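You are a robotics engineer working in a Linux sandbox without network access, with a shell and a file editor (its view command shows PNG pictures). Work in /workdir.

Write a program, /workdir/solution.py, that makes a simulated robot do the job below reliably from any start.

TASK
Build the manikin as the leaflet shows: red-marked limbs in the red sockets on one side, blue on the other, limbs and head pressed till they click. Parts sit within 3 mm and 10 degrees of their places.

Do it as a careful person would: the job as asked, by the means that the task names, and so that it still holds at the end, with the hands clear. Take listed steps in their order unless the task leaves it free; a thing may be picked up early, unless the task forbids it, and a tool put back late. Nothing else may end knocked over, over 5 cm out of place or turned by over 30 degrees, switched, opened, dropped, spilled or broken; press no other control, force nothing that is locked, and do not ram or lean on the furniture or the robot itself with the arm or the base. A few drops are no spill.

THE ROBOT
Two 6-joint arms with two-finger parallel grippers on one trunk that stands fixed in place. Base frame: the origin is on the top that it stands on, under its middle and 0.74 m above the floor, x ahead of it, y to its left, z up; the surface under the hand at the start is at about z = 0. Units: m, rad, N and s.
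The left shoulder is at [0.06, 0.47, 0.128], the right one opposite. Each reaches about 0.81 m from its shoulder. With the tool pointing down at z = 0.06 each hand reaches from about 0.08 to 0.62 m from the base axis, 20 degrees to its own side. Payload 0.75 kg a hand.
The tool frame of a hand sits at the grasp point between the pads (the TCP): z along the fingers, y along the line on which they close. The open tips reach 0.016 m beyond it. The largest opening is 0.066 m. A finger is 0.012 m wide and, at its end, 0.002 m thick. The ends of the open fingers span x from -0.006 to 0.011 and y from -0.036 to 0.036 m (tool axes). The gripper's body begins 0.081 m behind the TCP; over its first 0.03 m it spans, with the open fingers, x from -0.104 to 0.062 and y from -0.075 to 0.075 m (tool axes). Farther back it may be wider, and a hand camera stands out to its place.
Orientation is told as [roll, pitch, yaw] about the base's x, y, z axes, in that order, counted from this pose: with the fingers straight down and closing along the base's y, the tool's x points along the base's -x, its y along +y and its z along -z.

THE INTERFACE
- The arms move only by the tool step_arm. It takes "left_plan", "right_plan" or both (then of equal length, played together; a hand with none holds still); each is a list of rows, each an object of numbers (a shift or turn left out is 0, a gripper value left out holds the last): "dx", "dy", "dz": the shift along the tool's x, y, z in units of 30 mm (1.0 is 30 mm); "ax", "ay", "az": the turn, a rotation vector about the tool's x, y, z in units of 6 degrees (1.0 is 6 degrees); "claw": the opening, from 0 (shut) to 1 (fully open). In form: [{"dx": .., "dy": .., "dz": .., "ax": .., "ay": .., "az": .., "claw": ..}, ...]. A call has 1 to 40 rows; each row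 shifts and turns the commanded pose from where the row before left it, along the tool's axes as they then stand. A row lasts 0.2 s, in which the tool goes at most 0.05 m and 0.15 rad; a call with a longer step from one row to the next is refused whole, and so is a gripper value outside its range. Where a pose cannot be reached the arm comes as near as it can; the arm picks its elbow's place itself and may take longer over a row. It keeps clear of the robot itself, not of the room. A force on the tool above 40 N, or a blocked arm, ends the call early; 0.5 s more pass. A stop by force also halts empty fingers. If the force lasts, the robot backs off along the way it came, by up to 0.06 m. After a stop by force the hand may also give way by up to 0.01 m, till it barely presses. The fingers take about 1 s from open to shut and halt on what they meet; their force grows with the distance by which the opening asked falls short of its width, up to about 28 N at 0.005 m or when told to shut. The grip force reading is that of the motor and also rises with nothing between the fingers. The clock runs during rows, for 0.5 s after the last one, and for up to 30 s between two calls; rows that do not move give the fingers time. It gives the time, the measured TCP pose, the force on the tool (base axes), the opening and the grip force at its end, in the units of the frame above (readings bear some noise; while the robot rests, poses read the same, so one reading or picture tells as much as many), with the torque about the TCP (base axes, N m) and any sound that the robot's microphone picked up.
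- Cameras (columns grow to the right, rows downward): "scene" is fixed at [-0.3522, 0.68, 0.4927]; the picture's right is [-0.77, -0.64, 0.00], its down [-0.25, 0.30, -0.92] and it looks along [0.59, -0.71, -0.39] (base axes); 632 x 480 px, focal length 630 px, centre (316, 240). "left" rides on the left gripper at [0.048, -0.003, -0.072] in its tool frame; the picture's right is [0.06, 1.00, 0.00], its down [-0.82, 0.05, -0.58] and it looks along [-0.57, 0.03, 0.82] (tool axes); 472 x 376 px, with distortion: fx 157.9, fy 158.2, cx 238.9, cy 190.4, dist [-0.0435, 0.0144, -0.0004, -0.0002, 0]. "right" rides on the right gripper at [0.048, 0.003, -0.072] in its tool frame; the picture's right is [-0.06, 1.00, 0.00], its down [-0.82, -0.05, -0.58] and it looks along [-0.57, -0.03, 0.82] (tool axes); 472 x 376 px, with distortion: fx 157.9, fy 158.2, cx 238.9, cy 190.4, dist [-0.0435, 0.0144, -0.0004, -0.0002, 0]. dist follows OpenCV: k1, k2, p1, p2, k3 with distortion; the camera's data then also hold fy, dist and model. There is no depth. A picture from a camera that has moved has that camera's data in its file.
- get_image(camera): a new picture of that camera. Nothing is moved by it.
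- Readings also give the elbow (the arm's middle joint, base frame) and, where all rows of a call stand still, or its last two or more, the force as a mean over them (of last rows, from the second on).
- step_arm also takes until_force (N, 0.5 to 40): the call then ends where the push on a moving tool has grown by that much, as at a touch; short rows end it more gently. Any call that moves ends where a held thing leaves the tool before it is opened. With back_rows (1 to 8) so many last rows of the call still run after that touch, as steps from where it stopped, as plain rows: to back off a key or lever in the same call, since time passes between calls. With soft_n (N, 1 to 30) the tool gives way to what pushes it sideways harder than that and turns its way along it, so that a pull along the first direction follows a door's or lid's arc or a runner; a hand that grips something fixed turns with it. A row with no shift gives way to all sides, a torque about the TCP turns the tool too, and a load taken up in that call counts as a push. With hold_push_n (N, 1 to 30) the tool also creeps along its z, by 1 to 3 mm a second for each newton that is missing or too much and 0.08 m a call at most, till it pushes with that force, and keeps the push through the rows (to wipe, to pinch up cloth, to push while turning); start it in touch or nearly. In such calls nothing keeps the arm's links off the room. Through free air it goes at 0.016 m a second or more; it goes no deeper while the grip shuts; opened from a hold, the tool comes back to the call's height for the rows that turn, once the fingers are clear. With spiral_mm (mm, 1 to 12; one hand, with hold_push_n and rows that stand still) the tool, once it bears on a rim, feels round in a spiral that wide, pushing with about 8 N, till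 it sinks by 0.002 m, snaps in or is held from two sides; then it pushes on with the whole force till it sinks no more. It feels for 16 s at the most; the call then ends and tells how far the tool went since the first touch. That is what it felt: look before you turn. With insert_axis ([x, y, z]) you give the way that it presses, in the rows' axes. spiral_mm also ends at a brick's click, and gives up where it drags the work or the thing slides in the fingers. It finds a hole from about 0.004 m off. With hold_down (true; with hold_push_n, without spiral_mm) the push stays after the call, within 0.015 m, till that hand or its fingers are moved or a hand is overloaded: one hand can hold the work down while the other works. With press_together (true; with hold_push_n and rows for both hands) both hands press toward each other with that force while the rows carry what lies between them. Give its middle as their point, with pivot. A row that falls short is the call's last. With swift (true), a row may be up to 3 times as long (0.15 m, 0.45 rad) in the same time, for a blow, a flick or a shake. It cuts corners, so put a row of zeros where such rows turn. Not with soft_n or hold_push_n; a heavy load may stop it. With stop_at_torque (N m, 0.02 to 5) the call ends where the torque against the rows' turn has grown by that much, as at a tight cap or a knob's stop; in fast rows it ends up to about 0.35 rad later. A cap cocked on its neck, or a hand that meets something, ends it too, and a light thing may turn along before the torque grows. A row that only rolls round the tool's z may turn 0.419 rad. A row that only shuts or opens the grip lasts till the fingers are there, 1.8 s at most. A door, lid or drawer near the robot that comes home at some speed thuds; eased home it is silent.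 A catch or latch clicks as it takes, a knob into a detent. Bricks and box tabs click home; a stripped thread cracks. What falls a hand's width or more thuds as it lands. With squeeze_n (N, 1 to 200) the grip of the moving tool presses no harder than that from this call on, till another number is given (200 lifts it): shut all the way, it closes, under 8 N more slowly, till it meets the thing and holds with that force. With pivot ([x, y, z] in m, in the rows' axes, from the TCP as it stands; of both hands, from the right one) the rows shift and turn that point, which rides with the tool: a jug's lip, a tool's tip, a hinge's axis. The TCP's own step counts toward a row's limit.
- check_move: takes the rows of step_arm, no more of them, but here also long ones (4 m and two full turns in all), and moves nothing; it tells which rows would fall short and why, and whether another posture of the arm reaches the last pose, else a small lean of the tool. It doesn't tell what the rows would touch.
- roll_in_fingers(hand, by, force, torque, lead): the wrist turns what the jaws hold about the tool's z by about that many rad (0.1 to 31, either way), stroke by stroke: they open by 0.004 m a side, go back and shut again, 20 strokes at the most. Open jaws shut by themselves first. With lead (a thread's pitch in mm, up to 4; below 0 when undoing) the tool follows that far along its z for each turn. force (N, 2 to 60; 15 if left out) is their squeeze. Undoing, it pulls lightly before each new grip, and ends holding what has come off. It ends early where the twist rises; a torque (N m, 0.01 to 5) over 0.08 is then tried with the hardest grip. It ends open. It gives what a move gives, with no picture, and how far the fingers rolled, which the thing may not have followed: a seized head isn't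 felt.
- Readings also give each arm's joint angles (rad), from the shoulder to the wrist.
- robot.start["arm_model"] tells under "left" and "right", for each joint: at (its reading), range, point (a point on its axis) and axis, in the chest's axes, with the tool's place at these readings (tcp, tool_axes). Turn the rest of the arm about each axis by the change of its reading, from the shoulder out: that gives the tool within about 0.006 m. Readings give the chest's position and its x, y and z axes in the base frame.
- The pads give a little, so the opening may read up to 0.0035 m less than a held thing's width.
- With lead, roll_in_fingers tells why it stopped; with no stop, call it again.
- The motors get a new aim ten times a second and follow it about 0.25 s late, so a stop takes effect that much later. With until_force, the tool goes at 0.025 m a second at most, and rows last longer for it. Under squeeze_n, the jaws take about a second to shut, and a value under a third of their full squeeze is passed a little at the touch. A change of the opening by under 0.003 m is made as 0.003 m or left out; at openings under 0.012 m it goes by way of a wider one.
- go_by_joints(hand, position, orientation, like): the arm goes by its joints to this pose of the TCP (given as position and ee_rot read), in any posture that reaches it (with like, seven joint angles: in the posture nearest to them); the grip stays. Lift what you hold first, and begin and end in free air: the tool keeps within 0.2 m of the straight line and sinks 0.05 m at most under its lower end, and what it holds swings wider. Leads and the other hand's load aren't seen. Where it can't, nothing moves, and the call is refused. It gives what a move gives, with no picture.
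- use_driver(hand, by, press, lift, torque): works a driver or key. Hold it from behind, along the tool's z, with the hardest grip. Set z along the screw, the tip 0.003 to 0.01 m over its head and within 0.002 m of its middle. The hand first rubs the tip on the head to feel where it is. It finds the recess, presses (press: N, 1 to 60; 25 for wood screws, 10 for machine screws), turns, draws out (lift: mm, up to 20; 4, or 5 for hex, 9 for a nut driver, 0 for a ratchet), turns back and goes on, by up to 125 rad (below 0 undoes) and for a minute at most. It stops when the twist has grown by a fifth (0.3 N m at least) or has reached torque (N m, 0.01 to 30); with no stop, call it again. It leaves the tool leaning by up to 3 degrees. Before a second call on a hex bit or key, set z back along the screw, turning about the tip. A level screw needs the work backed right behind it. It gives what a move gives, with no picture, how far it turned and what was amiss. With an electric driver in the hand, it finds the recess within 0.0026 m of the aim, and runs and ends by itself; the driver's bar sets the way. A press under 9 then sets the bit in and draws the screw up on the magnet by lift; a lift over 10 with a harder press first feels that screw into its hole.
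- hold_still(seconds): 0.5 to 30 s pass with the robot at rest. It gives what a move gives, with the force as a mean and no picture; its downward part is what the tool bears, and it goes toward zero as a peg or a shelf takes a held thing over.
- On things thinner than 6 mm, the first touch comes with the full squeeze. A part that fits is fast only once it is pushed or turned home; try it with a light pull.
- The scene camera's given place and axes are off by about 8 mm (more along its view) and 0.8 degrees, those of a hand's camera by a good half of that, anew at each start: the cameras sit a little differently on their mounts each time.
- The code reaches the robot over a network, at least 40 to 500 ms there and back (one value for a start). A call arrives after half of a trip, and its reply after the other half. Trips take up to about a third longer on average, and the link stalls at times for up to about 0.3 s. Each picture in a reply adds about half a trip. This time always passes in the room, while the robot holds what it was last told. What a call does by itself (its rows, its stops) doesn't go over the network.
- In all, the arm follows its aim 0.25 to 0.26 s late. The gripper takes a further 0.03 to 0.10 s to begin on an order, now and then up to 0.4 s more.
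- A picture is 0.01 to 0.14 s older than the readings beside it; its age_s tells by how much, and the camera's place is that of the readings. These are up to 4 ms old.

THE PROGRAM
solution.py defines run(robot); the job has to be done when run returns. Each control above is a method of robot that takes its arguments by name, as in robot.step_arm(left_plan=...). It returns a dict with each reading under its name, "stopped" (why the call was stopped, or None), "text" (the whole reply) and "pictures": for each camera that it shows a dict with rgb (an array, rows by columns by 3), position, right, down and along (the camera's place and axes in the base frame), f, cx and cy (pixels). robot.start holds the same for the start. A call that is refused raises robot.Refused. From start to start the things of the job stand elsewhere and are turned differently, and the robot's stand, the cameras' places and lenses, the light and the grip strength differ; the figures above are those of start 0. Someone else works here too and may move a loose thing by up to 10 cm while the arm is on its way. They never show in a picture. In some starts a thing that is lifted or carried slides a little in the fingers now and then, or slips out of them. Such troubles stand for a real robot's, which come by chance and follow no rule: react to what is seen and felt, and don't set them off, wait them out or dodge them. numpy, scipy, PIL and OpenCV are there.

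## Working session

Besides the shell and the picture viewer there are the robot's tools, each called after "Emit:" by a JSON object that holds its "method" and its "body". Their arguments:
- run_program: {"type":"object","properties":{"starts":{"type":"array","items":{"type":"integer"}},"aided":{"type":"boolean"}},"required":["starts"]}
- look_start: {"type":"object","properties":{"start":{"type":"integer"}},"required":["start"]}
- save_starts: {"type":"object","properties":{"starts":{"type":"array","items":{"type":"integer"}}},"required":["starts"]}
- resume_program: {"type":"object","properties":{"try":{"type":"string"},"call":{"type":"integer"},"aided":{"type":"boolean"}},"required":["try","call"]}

Start 0 reads:
time: 0.0
left_position: [0.3494, 0.0502, 0.2244]
left_ee_rot: [0.021, 0.014, -0.005]
left_ft_force: [-0.6, 0.1, -0.2]
left_moment: [-0.04, 0.02, -0.01]
left_gripper_width: 0.066
left_grasp_force: 0.1
left_joint angles: [0.967, 0.654, 0.0, 0.599, 0.0, 1.915, 0.962]
left_elbow: [0.19, 0.281, 0.3299]
right_position: [0.3576, -0.2147, 0.2269]
right_ee_rot: [-0.012, 0.016, 0.007]
right_ft_force: [-0.7, -0.6, 0.5]
right_moment: [-0.02, -0.02, -0.01]
right_gripper_width: 0.066
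right_grasp_force: 0.1
right_joint angles: [0.709, 0.124, 0.0, 1.419, 0.0, 1.618, 0.702]
right_elbow: [0.1331, -0.4068, 0.4181]
chest position: [-0.0, 0.0001, 0.1281]
chest axes: [[1.0, 0.0, 0.0], [0.0, 1.0, 0.0], [0.0, 0.0, 1.0]]
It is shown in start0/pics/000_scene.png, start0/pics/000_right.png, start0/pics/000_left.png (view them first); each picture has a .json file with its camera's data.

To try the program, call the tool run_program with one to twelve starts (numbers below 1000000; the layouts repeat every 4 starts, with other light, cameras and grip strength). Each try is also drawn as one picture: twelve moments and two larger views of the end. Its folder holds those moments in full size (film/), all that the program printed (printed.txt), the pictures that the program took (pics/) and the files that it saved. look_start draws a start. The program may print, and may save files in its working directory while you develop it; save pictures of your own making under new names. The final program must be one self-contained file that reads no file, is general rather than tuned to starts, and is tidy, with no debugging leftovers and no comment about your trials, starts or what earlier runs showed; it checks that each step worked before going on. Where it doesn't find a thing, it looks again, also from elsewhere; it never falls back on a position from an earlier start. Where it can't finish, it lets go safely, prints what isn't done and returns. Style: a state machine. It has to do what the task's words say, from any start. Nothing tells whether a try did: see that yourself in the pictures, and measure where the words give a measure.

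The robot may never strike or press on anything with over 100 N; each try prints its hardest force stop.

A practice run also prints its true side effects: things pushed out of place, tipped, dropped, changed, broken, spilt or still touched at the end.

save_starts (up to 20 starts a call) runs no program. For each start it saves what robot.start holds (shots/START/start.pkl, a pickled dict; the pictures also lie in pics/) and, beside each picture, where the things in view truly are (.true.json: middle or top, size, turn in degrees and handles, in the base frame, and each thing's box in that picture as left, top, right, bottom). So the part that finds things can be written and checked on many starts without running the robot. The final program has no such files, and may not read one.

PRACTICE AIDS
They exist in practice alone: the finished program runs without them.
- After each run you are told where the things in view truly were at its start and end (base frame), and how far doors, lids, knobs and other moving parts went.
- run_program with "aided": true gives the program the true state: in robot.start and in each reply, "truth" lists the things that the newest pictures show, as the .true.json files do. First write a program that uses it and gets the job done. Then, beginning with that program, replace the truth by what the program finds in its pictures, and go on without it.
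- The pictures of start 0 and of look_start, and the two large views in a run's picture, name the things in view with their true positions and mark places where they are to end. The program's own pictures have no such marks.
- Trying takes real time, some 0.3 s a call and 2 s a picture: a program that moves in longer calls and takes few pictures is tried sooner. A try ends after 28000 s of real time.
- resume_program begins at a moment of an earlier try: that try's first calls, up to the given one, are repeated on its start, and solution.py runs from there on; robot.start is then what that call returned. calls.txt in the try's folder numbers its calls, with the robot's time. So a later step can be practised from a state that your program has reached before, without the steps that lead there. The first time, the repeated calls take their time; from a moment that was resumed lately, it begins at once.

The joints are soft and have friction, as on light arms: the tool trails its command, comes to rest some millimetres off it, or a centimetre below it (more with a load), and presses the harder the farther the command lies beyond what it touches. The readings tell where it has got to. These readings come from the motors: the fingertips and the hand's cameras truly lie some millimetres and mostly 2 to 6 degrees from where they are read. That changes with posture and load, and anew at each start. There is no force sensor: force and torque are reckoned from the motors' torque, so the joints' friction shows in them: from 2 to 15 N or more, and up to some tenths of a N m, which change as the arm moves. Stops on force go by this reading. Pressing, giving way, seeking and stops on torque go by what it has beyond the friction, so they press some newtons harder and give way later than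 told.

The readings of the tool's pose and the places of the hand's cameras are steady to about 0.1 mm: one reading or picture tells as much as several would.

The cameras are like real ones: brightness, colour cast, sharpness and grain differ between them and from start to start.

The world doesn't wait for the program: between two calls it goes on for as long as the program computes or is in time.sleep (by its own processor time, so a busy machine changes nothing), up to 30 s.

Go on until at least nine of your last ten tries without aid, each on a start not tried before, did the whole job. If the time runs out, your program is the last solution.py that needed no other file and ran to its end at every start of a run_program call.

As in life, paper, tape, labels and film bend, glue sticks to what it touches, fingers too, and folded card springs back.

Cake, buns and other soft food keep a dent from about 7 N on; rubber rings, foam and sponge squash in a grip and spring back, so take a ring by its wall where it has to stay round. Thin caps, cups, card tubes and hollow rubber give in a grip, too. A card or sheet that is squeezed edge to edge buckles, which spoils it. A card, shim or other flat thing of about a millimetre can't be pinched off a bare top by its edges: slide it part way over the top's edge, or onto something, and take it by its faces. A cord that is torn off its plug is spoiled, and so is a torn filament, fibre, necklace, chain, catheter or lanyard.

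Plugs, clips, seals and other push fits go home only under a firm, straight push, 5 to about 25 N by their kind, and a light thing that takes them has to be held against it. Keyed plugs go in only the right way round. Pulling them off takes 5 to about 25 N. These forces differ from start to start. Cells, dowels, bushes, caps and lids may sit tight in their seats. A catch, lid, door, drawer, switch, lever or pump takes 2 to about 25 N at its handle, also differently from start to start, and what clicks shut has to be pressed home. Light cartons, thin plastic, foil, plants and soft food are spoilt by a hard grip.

```bash
cd /workdir; ls -laR . | head -50; cat start0/pics/*.json; nproc; free -g; python3 -c "import cv2, scipy, numpy; print(cv2.__version__, scipy.__version__, numpy.__version__)"; pip list 2>/dev/null
```

```text
.:
total 16
drwxr-xr-x  4 agent agent 4096 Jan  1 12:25 .
drwxr-xr-x 22 root  root  4096 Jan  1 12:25 ..
drwxr-xr-x  2 agent agent 4096 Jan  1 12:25 pics
drwxr-xr-x  3 agent agent 4096 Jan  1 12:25 start0

./pics:
total 8
drwxr-xr-x 2 agent agent 4096 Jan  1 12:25 .
drwxr-xr-x 4 agent agent 4096 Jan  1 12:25 ..

./start0:
total 12
drwxr-xr-x 3 agent agent 4096 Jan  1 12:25 .
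drwxr-xr-x 4 agent agent 4096 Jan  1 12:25 ..
drwxr-xr-x 2 agent agent 4096 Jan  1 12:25 pics

./start0/pics:
total 876
drwxr-xr-x 2 agent agent   4096 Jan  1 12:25 .
drwxr-xr-x 3 agent agent   4096 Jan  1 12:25 ..
-rw-r--r-- 1 agent agent    277 Jan  1  1970 000_left.json
-rw-r--r-- 1 agent agent 220876 Jan  1  1970 000_left.png
-rw-r--r-- 1 agent agent    280 Jan  1  1970 000_right.json
-rw-r--r-- 1 agent agent 222576 Jan  1  1970 000_right.png
-rw-r--r-- 1 agent agent    197 Jan  1  1970 000_scene.json
-rw-r--r-- 1 agent agent 426423 Jan  1  1970 000_scene.png
{"position": [0.302, 0.0465, 0.2974], "right": [-0.0542, 0.9983, 0.0213], "down": [0.8251, 0.0329, 0.5641], "along": [0.5624, 0.0482, -0.8255], "f": 157.9, "cx": 238.9, "cy": 190.4, "fy": 158.2, "dist": [-0.0435, 0.0144, -0.0004, -0.0002, 0], "model": "radial", "age_s": 0.098}{"position": [0.3108, -0.2111, 0.299], "right": [0.0531, 0.9985, -0.0127], "down": [0.8258, -0.0367, 0.5627], "along": [0.5615, -0.0404, -0.8265], "f": 157.9, "cx": 238.9, "cy": 190.4, "fy": 158.2, "dist": [-0.0435, 0.0144, -0.0004, -0.0002, 0], "model": "radial", "age_s": 0.123}{"position": [-0.3522, 0.68, 0.4927], "right": [-0.7666, -0.6421, 0.0], "down": [-0.2507, 0.2994, -0.9206], "along": [0.5911, -0.7058, -0.3905], "f": 630.3, "cx": 316.0, "cy": 240.0, "age_s": 0.12}2
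               total        used        free      shared  buff/cache   available
Mem:               3           0           3           0           0           3
Swap:              0           0           0
4.12.0 1.16.1 2.3.5
```

View /workdir/start0/pics/000_scene.png

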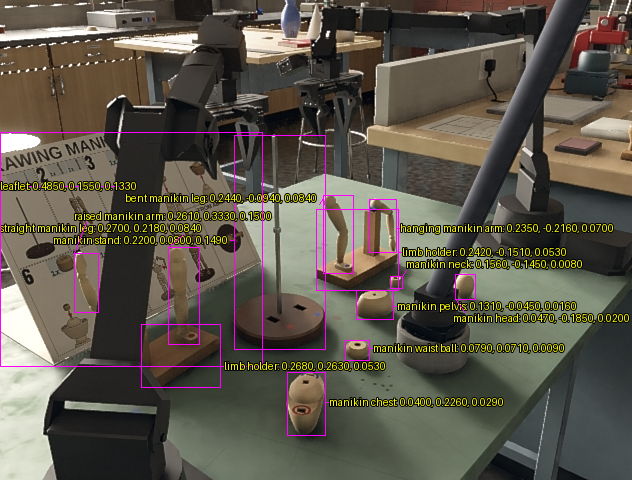

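View /workdir/start0/pics/000_right.png

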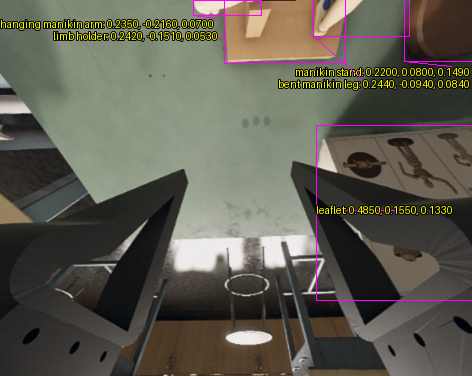

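View /workdir/start0/pics/000_left.png

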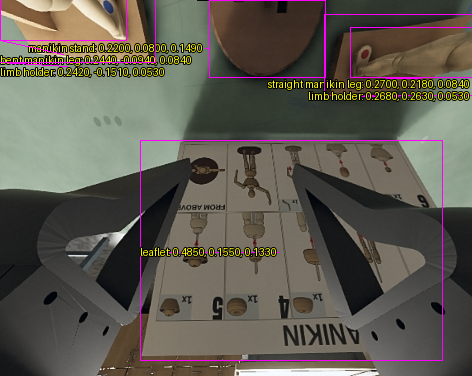

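Emit:
{"method": "save_starts", "body": {"starts": [0,1,2,3,4,5,6,7,8,9,10,11,12,13,14,15,16,17,18,19]}}

```text
shots/0: start.pkl, pics/000_scene.true.json, pics/000_right.true.json, pics/000_left.true.json
shots/1: start.pkl, pics/000_scene.true.json, pics/000_right.true.json, pics/000_left.true.json
shots/2: start.pkl, pics/000_scene.true.json, pics/000_right.true.json, pics/000_left.true.json
shots/3: start.pkl, pics/000_scene.true.json, pics/000_right.true.json, pics/000_left.true.json
shots/4: start.pkl, pics/000_scene.true.json, pics/000_right.true.json, pics/000_left.true.json
shots/5: start.pkl, pics/000_scene.true.json, pics/000_right.true.json, pics/000_left.true.json
shots/6: start.pkl, pics/000_scene.true.json, pics/000_right.true.json, pics/000_left.true.json
shots/7: start.pkl, pics/000_scene.true.json, pics/000_right.true.json, pics/000_left.true.json
shots/8: start.pkl, pics/000_scene.true.json, pics/000_right.true.json, pics/000_left.true.json
shots/9: start.pkl, pics/000_scene.true.json, pics/000_right.true.json, pics/000_left.true.json
shots/10: start.pkl, pics/000_scene.true.json, pics/000_right.true.json, pics/000_left.true.json
shots/11: start.pkl, pics/000_scene.true.json, pics/000_right.true.json, pics/000_left.true.json
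shots/12: start.pkl, pics/000_scene.true.json, pics/000_right.true.json, pics/000_left.true.json
shots/13: start.pkl, pics/000_scene.true.json, pics/000_right.true.json, pics/000_left.true.json
shots/14: start.pkl, pics/000_scene.true.json, pics/000_right.true.json, pics/000_left.true.json
shots/15: start.pkl, pics/000_scene.true.json, pics/000_right.true.json, pics/000_left.true.json
shots/16: start.pkl, pics/000_scene.true.json, pics/000_right.true.json, pics/000_left.true.json
shots/17: start.pkl, pics/000_scene.true.json, pics/000_right.true.json, pics/000_left.true.json
shots/18: start.pkl, pics/000_scene.true.json, pics/000_right.true.json, pics/000_left.true.json
shots/19: start.pkl, pics/000_scene.true.json, pics/000_right.true.json, pics/000_left.true.json
```

Emit:
{"method": "look_start", "body": {"start": 1}}

```text
time: 0.0
left_position: [0.3432, 0.0778, 0.2503]
left_ee_rot: [0.017, 0.014, -0.008]
left_ft_force: [0.4, -1.4, 0.4]
left_moment: [0.06, -0.01, 0.03]
left_gripper_width: 0.066
left_grasp_force: 0.1
left_joint angles: [0.944, 0.531, 0.0, 0.724, 0.002, 1.911, 0.935]
left_elbow: [0.179, 0.3051, 0.357]
right_position: [0.3446, -0.2358, 0.227]
right_ee_rot: [-0.014, 0.016, 0.003]
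right_ft_force: [-0.1, 0.0, 1.2]
right_moment: [0.03, 0.0, 0.01]
right_gripper_width: 0.066
right_grasp_force: 0.0
right_joint angles: [0.689, 0.044, 0.0, 1.522, 0.0, 1.597, 0.684]
right_elbow: [0.116, -0.4241, 0.425]
chest position: [-0.0002, -0.0, 0.128]
chest axes: [[1.0, 0.0, 0.0], [0.0, 1.0, 0.0], [0.0, 0.0, 1.0]]
pictures: runs/002_start1/pics/000_scene.png, runs/002_start1/pics/000_right.png, runs/002_start1/pics/000_left.png
```

```bash
cd /workdir; ls shots/0 shots/0/pics runs/*; for s in 0 1 2 3; do echo "== $s"; cat shots/$s/pics/000_scene.true.json; echo; done
```

```text
runs/002_start1:
pics

shots/0:
pics
start.pkl

shots/0/pics:
000_left.json
000_left.png
000_left.true.json
000_right.json
000_right.png
000_right.true.json
000_scene.json
000_scene.png
000_scene.true.json
== 0
{"time_s": 0.0, "things": [{"name": "manikin stand", "centre": [0.22, 0.08, 0.149], "size": [0.14, 0.14, 0.297], "yaw": -89.0, "tilt": 0, "foot_top_z": [0.0, 0.297], "box": [234, 135, 325, 349]}, {"name": "manikin pelvis", "centre": [0.131, -0.045, 0.016], "size": [0.064, 0.04, 0.032], "yaw": -117.0, "tilt": 0, "foot_top_z": [0.0, 0.032], "box": [356, 290, 393, 319]}, {"name": "manikin waist ball", "centre": [0.079, 0.071, 0.009], "size": [0.034, 0.034, 0.018], "yaw": -81.0, "tilt": 0, "foot_top_z": [0.0, 0.018], "box": [345, 340, 369, 360]}, {"name": "manikin chest", "centre": [0.04, 0.226, 0.029], "size": [0.086, 0.043, 0.058], "yaw": -58.0, "tilt": 0, "foot_top_z": [0.0, 0.058], "box": [287, 372, 325, 435]}, {"name": "manikin neck", "centre": [0.156, -0.145, 0.008], "size": [0.02, 0.02, 0.015], "yaw": -112.0, "tilt": 0, "foot_top_z": [0.0, 0.015], "box": [390, 276, 402, 288]}, {"name": "straight manikin leg", "centre": [0.27, 0.218, 0.084], "size": [0.025, 0.035, 0.153], "yaw": -85.0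, "tilt": 0, "foot_top_z": [0.008, 0.161], "box": [168, 247, 199, 344]}, {"name": "bent manikin leg", "centre": [0.244, -0.094, 0.084], "size": [0.035, 0.043, 0.153], "yaw": -91.0, "tilt": 3, "foot_top_z": [0.007, 0.161], "box": [323, 195, 353, 273]}, {"name": "raised manikin arm", "centre": [0.261, 0.333, 0.15], "size": [0.074, 0.02, 0.119], "yaw": -85.0, "tilt": 2, "foot_top_z": [0.089, 0.211], "box": [74, 253, 98, 312]}, {"name": "hanging manikin arm", "centre": [0.235, -0.216, 0.07], "size": [0.067, 0.032, 0.109], "yaw": -91.0, "tilt": 2, "foot_top_z": [0.014, 0.126], "box": [369, 199, 396, 252]}, {"name": "manikin head", "centre": [0.047, -0.185, 0.02], "size": [0.032, 0.032, 0.04], "yaw": -123.0, "tilt": 0, "foot_top_z": [0.0, 0.04], "box": [455, 274, 475, 299]}, {"name": "leaflet", "centre": [0.485, 0.155, 0.133], "size": [0.42, 0.193, 0.265], "yaw": -88.0, "tilt": 0, "foot_top_z": [0.0, 0.265], "box": [0, 132, 262, 366]}, {"name": "limb holder", "centre": [0.242, -0.151, 0.053], "size": [0.15, 0.07, 0.105], "yaw": -91.0, "tilt": 0, "foot_top_z": [0.0, 0.105], "box": [316, 209, 398, 290]}, {"name": "limb holder", "centre": [0.268, 0.263, 0.053], "size": [0.15, 0.07, 0.105], "yaw": -85.0, "tilt": 0, "foot_top_z": [0.0, 0.105], "box": [141, 324, 220, 387]}]}
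== 1
{"time_s": 0.0, "things": [{"name": "manikin stand", "centre": [0.299, 0.053, 0.149], "size": [0.14, 0.14, 0.297], "yaw": -72.0, "tilt": 0, "foot_top_z": [0.0, 0.297], "box": [333, 161, 404, 323]}, {"name": "manikin pelvis", "centre": [0.15, 0.027, 0.016], "size": [0.064, 0.04, 0.032], "yaw": -83.0, "tilt": 0, "foot_top_z": [0.0, 0.032], "box": [303, 312, 332, 337]}, {"name": "manikin chest", "centre": [0.039, 0.165, 0.029], "size": [0.086, 0.043, 0.058], "yaw": -53.0, "tilt": 0, "foot_top_z": [0.0, 0.058], "box": [203, 294, 236, 327]}, {"name": "manikin neck", "centre": [0.131, -0.047, 0.008], "size": [0.02, 0.02, 0.015], "yaw": -103.0, "tilt": 0, "foot_top_z": [0.0, 0.015], "box": [330, 337, 341, 349]}, {"name": "straight manikin leg", "centre": [0.332, 0.247, 0.084], "size": [0.025, 0.035, 0.153], "yaw": -69.0, "tilt": 0, "foot_top_z": [0.008, 0.161], "box": [314, 214, 327, 278]}, {"name": "bent manikin leg", "centre": [0.338, -0.088, 0.084], "size": [0.035, 0.043, 0.153], "yaw": -121.0, "tilt": 3, "foot_top_z": [0.007, 0.161], "box": [425, 242, 448, 320]}, {"name": "raised manikin arm", "centre": [0.293, 0.356, 0.15], "size": [0.074, 0.02, 0.119], "yaw": -69.0, "tilt": 2, "foot_top_z": [0.089, 0.211], "box": [262, 187, 291, 235]}, {"name": "hanging manikin arm", "centre": [0.267, -0.188, 0.07], "size": [0.067, 0.032, 0.109], "yaw": -121.0, "tilt": 2, "foot_top_z": [0.014, 0.126], "box": [447, 278, 468, 351]}, {"name": "manikin head", "centre": [0.048, -0.128, 0.02], "size": [0.032, 0.032, 0.04], "yaw": -117.0, "tilt": 0, "foot_top_z": [0.0, 0.04], "box": [318, 352, 339, 379]}, {"name": "limb holder", "centre": [0.306, -0.135, 0.053], "size": [0.15, 0.07, 0.105], "yaw": -121.0, "tilt": 0, "foot_top_z": [0.0, 0.105], "box": [413, 287, 478, 356]}, {"name": "leaflet",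 "centre": [0.532, 0.031, 0.133], "size": [0.42, 0.193, 0.265], "yaw": -88.0, "tilt": 0, "foot_top_z": [0.0, 0.265], "box": [355, 159, 568, 324]}, {"name": "limb holder", "centre": [0.318, 0.29, 0.053], "size": [0.15, 0.07, 0.105], "yaw": -69.0, "tilt": 0, "foot_top_z": [0.0, 0.105], "box": [267, 234, 340, 290]}]}
== 2
{"time_s": 0.0, "things": [{"name": "manikin stand", "centre": [0.24, -0.018, 0.149], "size": [0.14, 0.14, 0.297], "yaw": -97.0, "tilt": 0, "foot_top_z": [0.0, 0.297], "box": [263, 142, 335, 308]}, {"name": "manikin pelvis", "centre": [0.111, -0.026, 0.016], "size": [0.064, 0.04, 0.032], "yaw": -107.0, "tilt": 0, "foot_top_z": [0.0, 0.032], "box": [240, 297, 265, 326]}, {"name": "manikin waist ball", "centre": [0.105, 0.062, 0.009], "size": [0.034, 0.034, 0.018], "yaw": -103.0, "tilt": 0, "foot_top_z": [0.0, 0.018], "box": [210, 292, 228, 307]}, {"name": "manikin chest", "centre": [0.016, 0.186, 0.029], "size": [0.086, 0.043, 0.058], "yaw": -102.0, "tilt": 0, "foot_top_z": [0.0, 0.058], "box": [126, 270, 153, 305]}, {"name": "manikin neck", "centre": [0.025, -0.164, 0.008], "size": [0.02, 0.02, 0.015], "yaw": -94.0, "tilt": 0, "foot_top_z": [0.0, 0.015], "box": [264, 358, 277, 372]}, {"name": "straight manikin leg", "centre": [0.206, 0.203, 0.084], "size": [0.025, 0.035, 0.153], "yaw": -107.0, "tilt": 0, "foot_top_z": [0.008, 0.161], "box": [206, 194, 222, 260]}, {"name": "bent manikin leg", "centre": [0.232, -0.179, 0.084], "size": [0.035, 0.043, 0.153], "yaw": -103.0, "tilt": 3, "foot_top_z": [0.007, 0.161], "box": [355, 234, 373, 318]}, {"name": "raised manikin arm", "centre": [0.242, 0.313, 0.15], "size": [0.074, 0.02, 0.119], "yaw": -107.0, "tilt": 2, "foot_top_z": [0.089, 0.211], "box": [181, 156, 201, 209]}, {"name": "hanging manikin arm", "centre":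 [0.197, -0.297, 0.07], "size": [0.067, 0.032, 0.109], "yaw": -103.0, "tilt": 2, "foot_top_z": [0.014, 0.126], "box": [395, 279, 427, 355]}, {"name": "manikin head", "centre": [0.032, -0.23, 0.02], "size": [0.032, 0.032, 0.04], "yaw": -91.0, "tilt": 0, "foot_top_z": [0.0, 0.04], "box": [293, 360, 315, 388]}, {"name": "limb holder", "centre": [0.222, 0.245, 0.053], "size": [0.15, 0.07, 0.105], "yaw": -107.0, "tilt": 0, "foot_top_z": [0.0, 0.105], "box": [181, 206, 236, 274]}, {"name": "limb holder", "centre": [0.218, -0.235, 0.053], "size": [0.15, 0.07, 0.105], "yaw": -103.0, "tilt": 0, "foot_top_z": [0.0, 0.105], "box": [339, 288, 423, 362]}, {"name": "leaflet", "centre": [0.443, 0.067, 0.133], "size": [0.42, 0.193, 0.265], "yaw": -92.0, "tilt": 0, "foot_top_z": [0.0, 0.265], "box": [244, 117, 436, 292]}]}
== 3
{"time_s": 0.0, "things": [{"name": "manikin stand", "centre": [0.282, 0.024, 0.149], "size": [0.14, 0.14, 0.297], "yaw": -93.0, "tilt": 0, "foot_top_z": [0.0, 0.297], "box": [227, 159, 298, 321]}, {"name": "manikin pelvis", "centre": [0.166, -0.008, 0.016], "size": [0.064, 0.04, 0.032], "yaw": -77.0, "tilt": 0, "foot_top_z": [0.0, 0.032], "box": [306, 298, 330, 325]}, {"name": "manikin waist ball", "centre": [0.108, 0.078, 0.009], "size": [0.034, 0.034, 0.018], "yaw": -115.0, "tilt": 0, "foot_top_z": [0.0, 0.018], "box": [301, 334, 321, 350]}, {"name": "manikin chest", "centre": [0.154, 0.269, 0.029], "size": [0.086, 0.043, 0.058], "yaw": -79.0, "tilt": 0, "foot_top_z": [0.0, 0.058], "box": [189, 348, 229, 391]}, {"name": "manikin neck", "centre": [0.164, -0.104, 0.008], "size": [0.02, 0.02, 0.015], "yaw": -115.0, "tilt": 0, "foot_top_z": [0.0, 0.015], "box": [345, 292, 355, 302]}, {"name": "straight manikin leg", "centre": [0.316, 0.171, 0.084], "size": [0.025,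 0.035, 0.153], "yaw": -56.0, "tilt": 0, "foot_top_z": [0.008, 0.161], "box": [178, 246, 202, 319]}, {"name": "bent manikin leg", "centre": [0.287, -0.147, 0.084], "size": [0.035, 0.043, 0.153], "yaw": -114.0, "tilt": 3, "foot_top_z": [0.007, 0.161], "box": [306, 204, 329, 270]}, {"name": "raised manikin arm", "centre": [0.254, 0.268, 0.15], "size": [0.074, 0.02, 0.119], "yaw": -56.0, "tilt": 2, "foot_top_z": [0.089, 0.211], "box": [168, 286, 178, 299]}, {"name": "hanging manikin arm", "centre": [0.231, -0.256, 0.07], "size": [0.067, 0.032, 0.109], "yaw": -114.0, "tilt": 2, "foot_top_z": [0.014, 0.126], "box": [356, 214, 383, 261]}, {"name": "limb holder", "centre": [0.262, -0.198, 0.053], "size": [0.15, 0.07, 0.105], "yaw": -114.0, "tilt": 0, "foot_top_z": [0.0, 0.105], "box": [303, 222, 379, 283]}, {"name": "leaflet", "centre": [0.509, 0.065, 0.133], "size": [0.42, 0.193, 0.265], "yaw": -87.0, "tilt": 0, "foot_top_z": [0.0, 0.265], "box": [53, 138, 272, 330]}, {"name": "limb holder", "centre": [0.293, 0.209, 0.053], "size": [0.15, 0.07, 0.105], "yaw": -56.0, "tilt": 0, "foot_top_z": [0.0, 0.105], "box": [158, 295, 215, 362]}]}
```

```bash
cd /workdir; python3 -c "
import pickle,pprint
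d=pickle.load(open('shots/0/start.pkl','rb'))
for k,v in d.items():
    if k=='pictures':
        for c,p in v.items():
            print(c,{kk:(vv if kk!='rgb' else vv.shape) for kk,vv in p.items()})
    else:
        print(k); pprint.pprint(v,width=200)
"
```

```text
stopped
None
text
('time: 0.0\n'
 'left_position: [0.3494, 0.0502, 0.2244]\n'
 'left_ee_rot: [0.021, 0.014, -0.005]\n'
 'left_ft_force: [-0.6, 0.1, -0.2]\n'
 'left_moment: [-0.04, 0.02, -0.01]\n'
 'left_gripper_width: 0.066\n'
 'left_grasp_force: 0.1\n'
 'left_joint angles: [0.967, 0.654, 0.0, 0.599, 0.0, 1.915, 0.962]\n'
 'left_elbow: [0.19, 0.281, 0.3299]\n'
 'right_position: [0.3576, -0.2147, 0.2269]\n'
 'right_ee_rot: [-0.012, 0.016, 0.007]\n'
 'right_ft_force: [-0.7, -0.6, 0.5]\n'
 'right_moment: [-0.02, -0.02, -0.01]\n'
 'right_gripper_width: 0.066\n'
 'right_grasp_force: 0.1\n'
 'right_joint angles: [0.709, 0.124, 0.0, 1.419, 0.0, 1.618, 0.702]\n'
 'right_elbow: [0.1331, -0.4068, 0.4181]\n'
 'chest position: [-0.0, 0.0001, 0.1281]\n'
 'chest axes: [[1.0, 0.0, 0.0], [0.0, 1.0, 0.0], [0.0, 0.0, 1.0]]')
time
0.0
left_position
[0.3494, 0.0502, 0.2244]
left_ee_rot
[0.021, 0.014, -0.005]
left_ft_force
[-0.6, 0.1, -0.2]
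left_moment
[-0.04, 0.02, -0.01]
left_gripper_width
0.066
left_grasp_force
0.1
left_joint angles
[0.967, 0.654, 0.0, 0.599, 0.0, 1.915, 0.962]
left_elbow
[0.19, 0.281, 0.3299]
right_position
[0.3576, -0.2147, 0.2269]
right_ee_rot
[-0.012, 0.016, 0.007]
right_ft_force
[-0.7, -0.6, 0.5]
right_moment
[-0.02, -0.02, -0.01]
right_gripper_width
0.066
right_grasp_force
0.1
right_joint angles
[0.709, 0.124, 0.0, 1.419, 0.0, 1.618, 0.702]
right_elbow
[0.1331, -0.4068, 0.4181]
chest position
[-0.0, 0.0001, 0.1281]
chest axes
[[1.0, 0.0, 0.0], [0.0, 1.0, 0.0], [0.0, 0.0, 1.0]]
scene {'position': array([-0.3522,  0.68  ,  0.4927]), 'right': array([-0.7666, -0.6421,  0.    ]), 'down': array([-0.2507,  0.2994, -0.9206]), 'along': array([ 0.5911, -0.7058, -0.3905]), 'f': 630.3, 'cx': 316.0, 'cy': 240.0, 'age_s': 0.12, 'rgb': (480, 632, 3)}
right {'position': array([ 0.3108, -0.2111,  0.299 ]), 'right': array([ 0.0531,  0.9985, -0.0127]), 'down': array([ 0.8258, -0.0367,  0.5627]), 'along': array([ 0.5615, -0.0404, -0.8265]), 'f': 157.9, 'cx': 238.9, 'cy': 190.4, 'fy': 158.2, 'dist': array([-0.0435,  0.0144, -0.0004, -0.0002,  0.    ]), 'model': 'radial', 'age_s': 0.123, 'rgb': (376, 472, 3)}
left {'position': array([0.302 , 0.0465, 0.2974]), 'right': array([-0.0542,  0.9983,  0.0213]), 'down': array([0.8251, 0.0329, 0.5641]), 'along': array([ 0.5624,  0.0482, -0.8255]), 'f': 157.9, 'cx': 238.9, 'cy': 190.4, 'fy': 158.2, 'dist': array([-0.0435,  0.0144, -0.0004, -0.0002,  0.    ]), 'model': 'radial', 'age_s': 0.098, 'rgb': (376, 472, 3)}
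arm_model
{'left': {'at': [0.96744, 0.6538, 0.0, 0.59778, 0.00035, 1.91463, 0.9615],
          'axis': [[0.0, 0.0, -1.0], [0.8234, 0.5674, 0.0], [0.0, 0.0, 0.0], [0.8234, 0.5674, 0.0], [-0.5387, 0.7819, -0.3138], [0.8235, 0.5673, -0.0004], [0.0143, -0.0201, 0.9997]],
          'point': [[0.06, 0.47, -0.048], [0.06, 0.47, 0.0], [0.06, 0.47, 0.0], [0.1904, 0.2808, 0.2019], [0.2981, 0.1245, 0.2647], [0.352, 0.0463, 0.2961], [0.3505, 0.0484, 0.1914]],
          'range': [[-3.05433, 3.05433], [-1.81514, 1.22173], [0.0, 0.0], [0.03491, 3.10669], [-3.05433, 3.05433], [-1.8326, 2.19911], [-3.05433, 3.05433]],
          'slides': [False, False, False, False, False, False, False],
          'tcp': [0.3492, 0.0503, 0.0964],
          'tool_axes': [[-0.9999, 0.0052, 0.0136], [0.0055, 0.9998, 0.0201], [-0.0135, 0.0201, -0.9997]]},
 'right': {'at': [0.70895, 0.12357, 0.0, 1.41983, 0.0007, 1.61809, 0.70162],
           'axis': [[0.0, 0.0, 1.0], [-0.6511, 0.759, 0.0], [0.0, 0.0, 0.0], [-0.6511, 0.759, 0.0], [0.7587, 0.6509, 0.0274], [-0.6511, 0.759, 0.0008], [-0.0156, -0.0124, -0.9998]],
           'point': [[0.06, -0.47, -0.048], [0.06, -0.47, 0.0], [0.06, -0.47, 0.0], [0.1329, -0.4074, 0.2904], [0.2847, -0.2773, 0.2959], [0.3605, -0.2122, 0.2986], [0.3589, -0.2135, 0.1939]],
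           'range': [[-3.05433, 3.05433], [-1.81514, 1.22173], [0.0, 0.0], [0.03491, 3.10669], [-3.05433, 3.05433], [-1.8326, 2.19911], [-3.05433, 3.05433]],
           'slides': [False, False, False, False, False, False, False],
           'tcp': [0.3575, -0.2147, 0.0989],
           'tool_axes': [[-0.9999, -0.0066, 0.0149], [-0.0068, 0.9999, -0.0123], [-0.0148, -0.0124, -0.9998]]}}
```

```bash
cd /workdir; mkdir -p v; python3 -c "
import cv2,numpy as np
for s in range(4):
    im=cv2.imread(f'shots/{s}/pics/000_scene.png')
    cv2.imwrite(f'v/s{s}.png',cv2.resize(im,None,fx=2.4,fy=2.4,interpolation=cv2.INTER_CUBIC))
ims=[cv2.imread(f'shots/{s}/pics/000_scene.png') for s in range(4,16)]
cv2.imwrite('v/m.png',np.vstack([np.hstack(ims[i*4:i*4+4]) for i in range(3)]))
"
```

```text
(no output)
```

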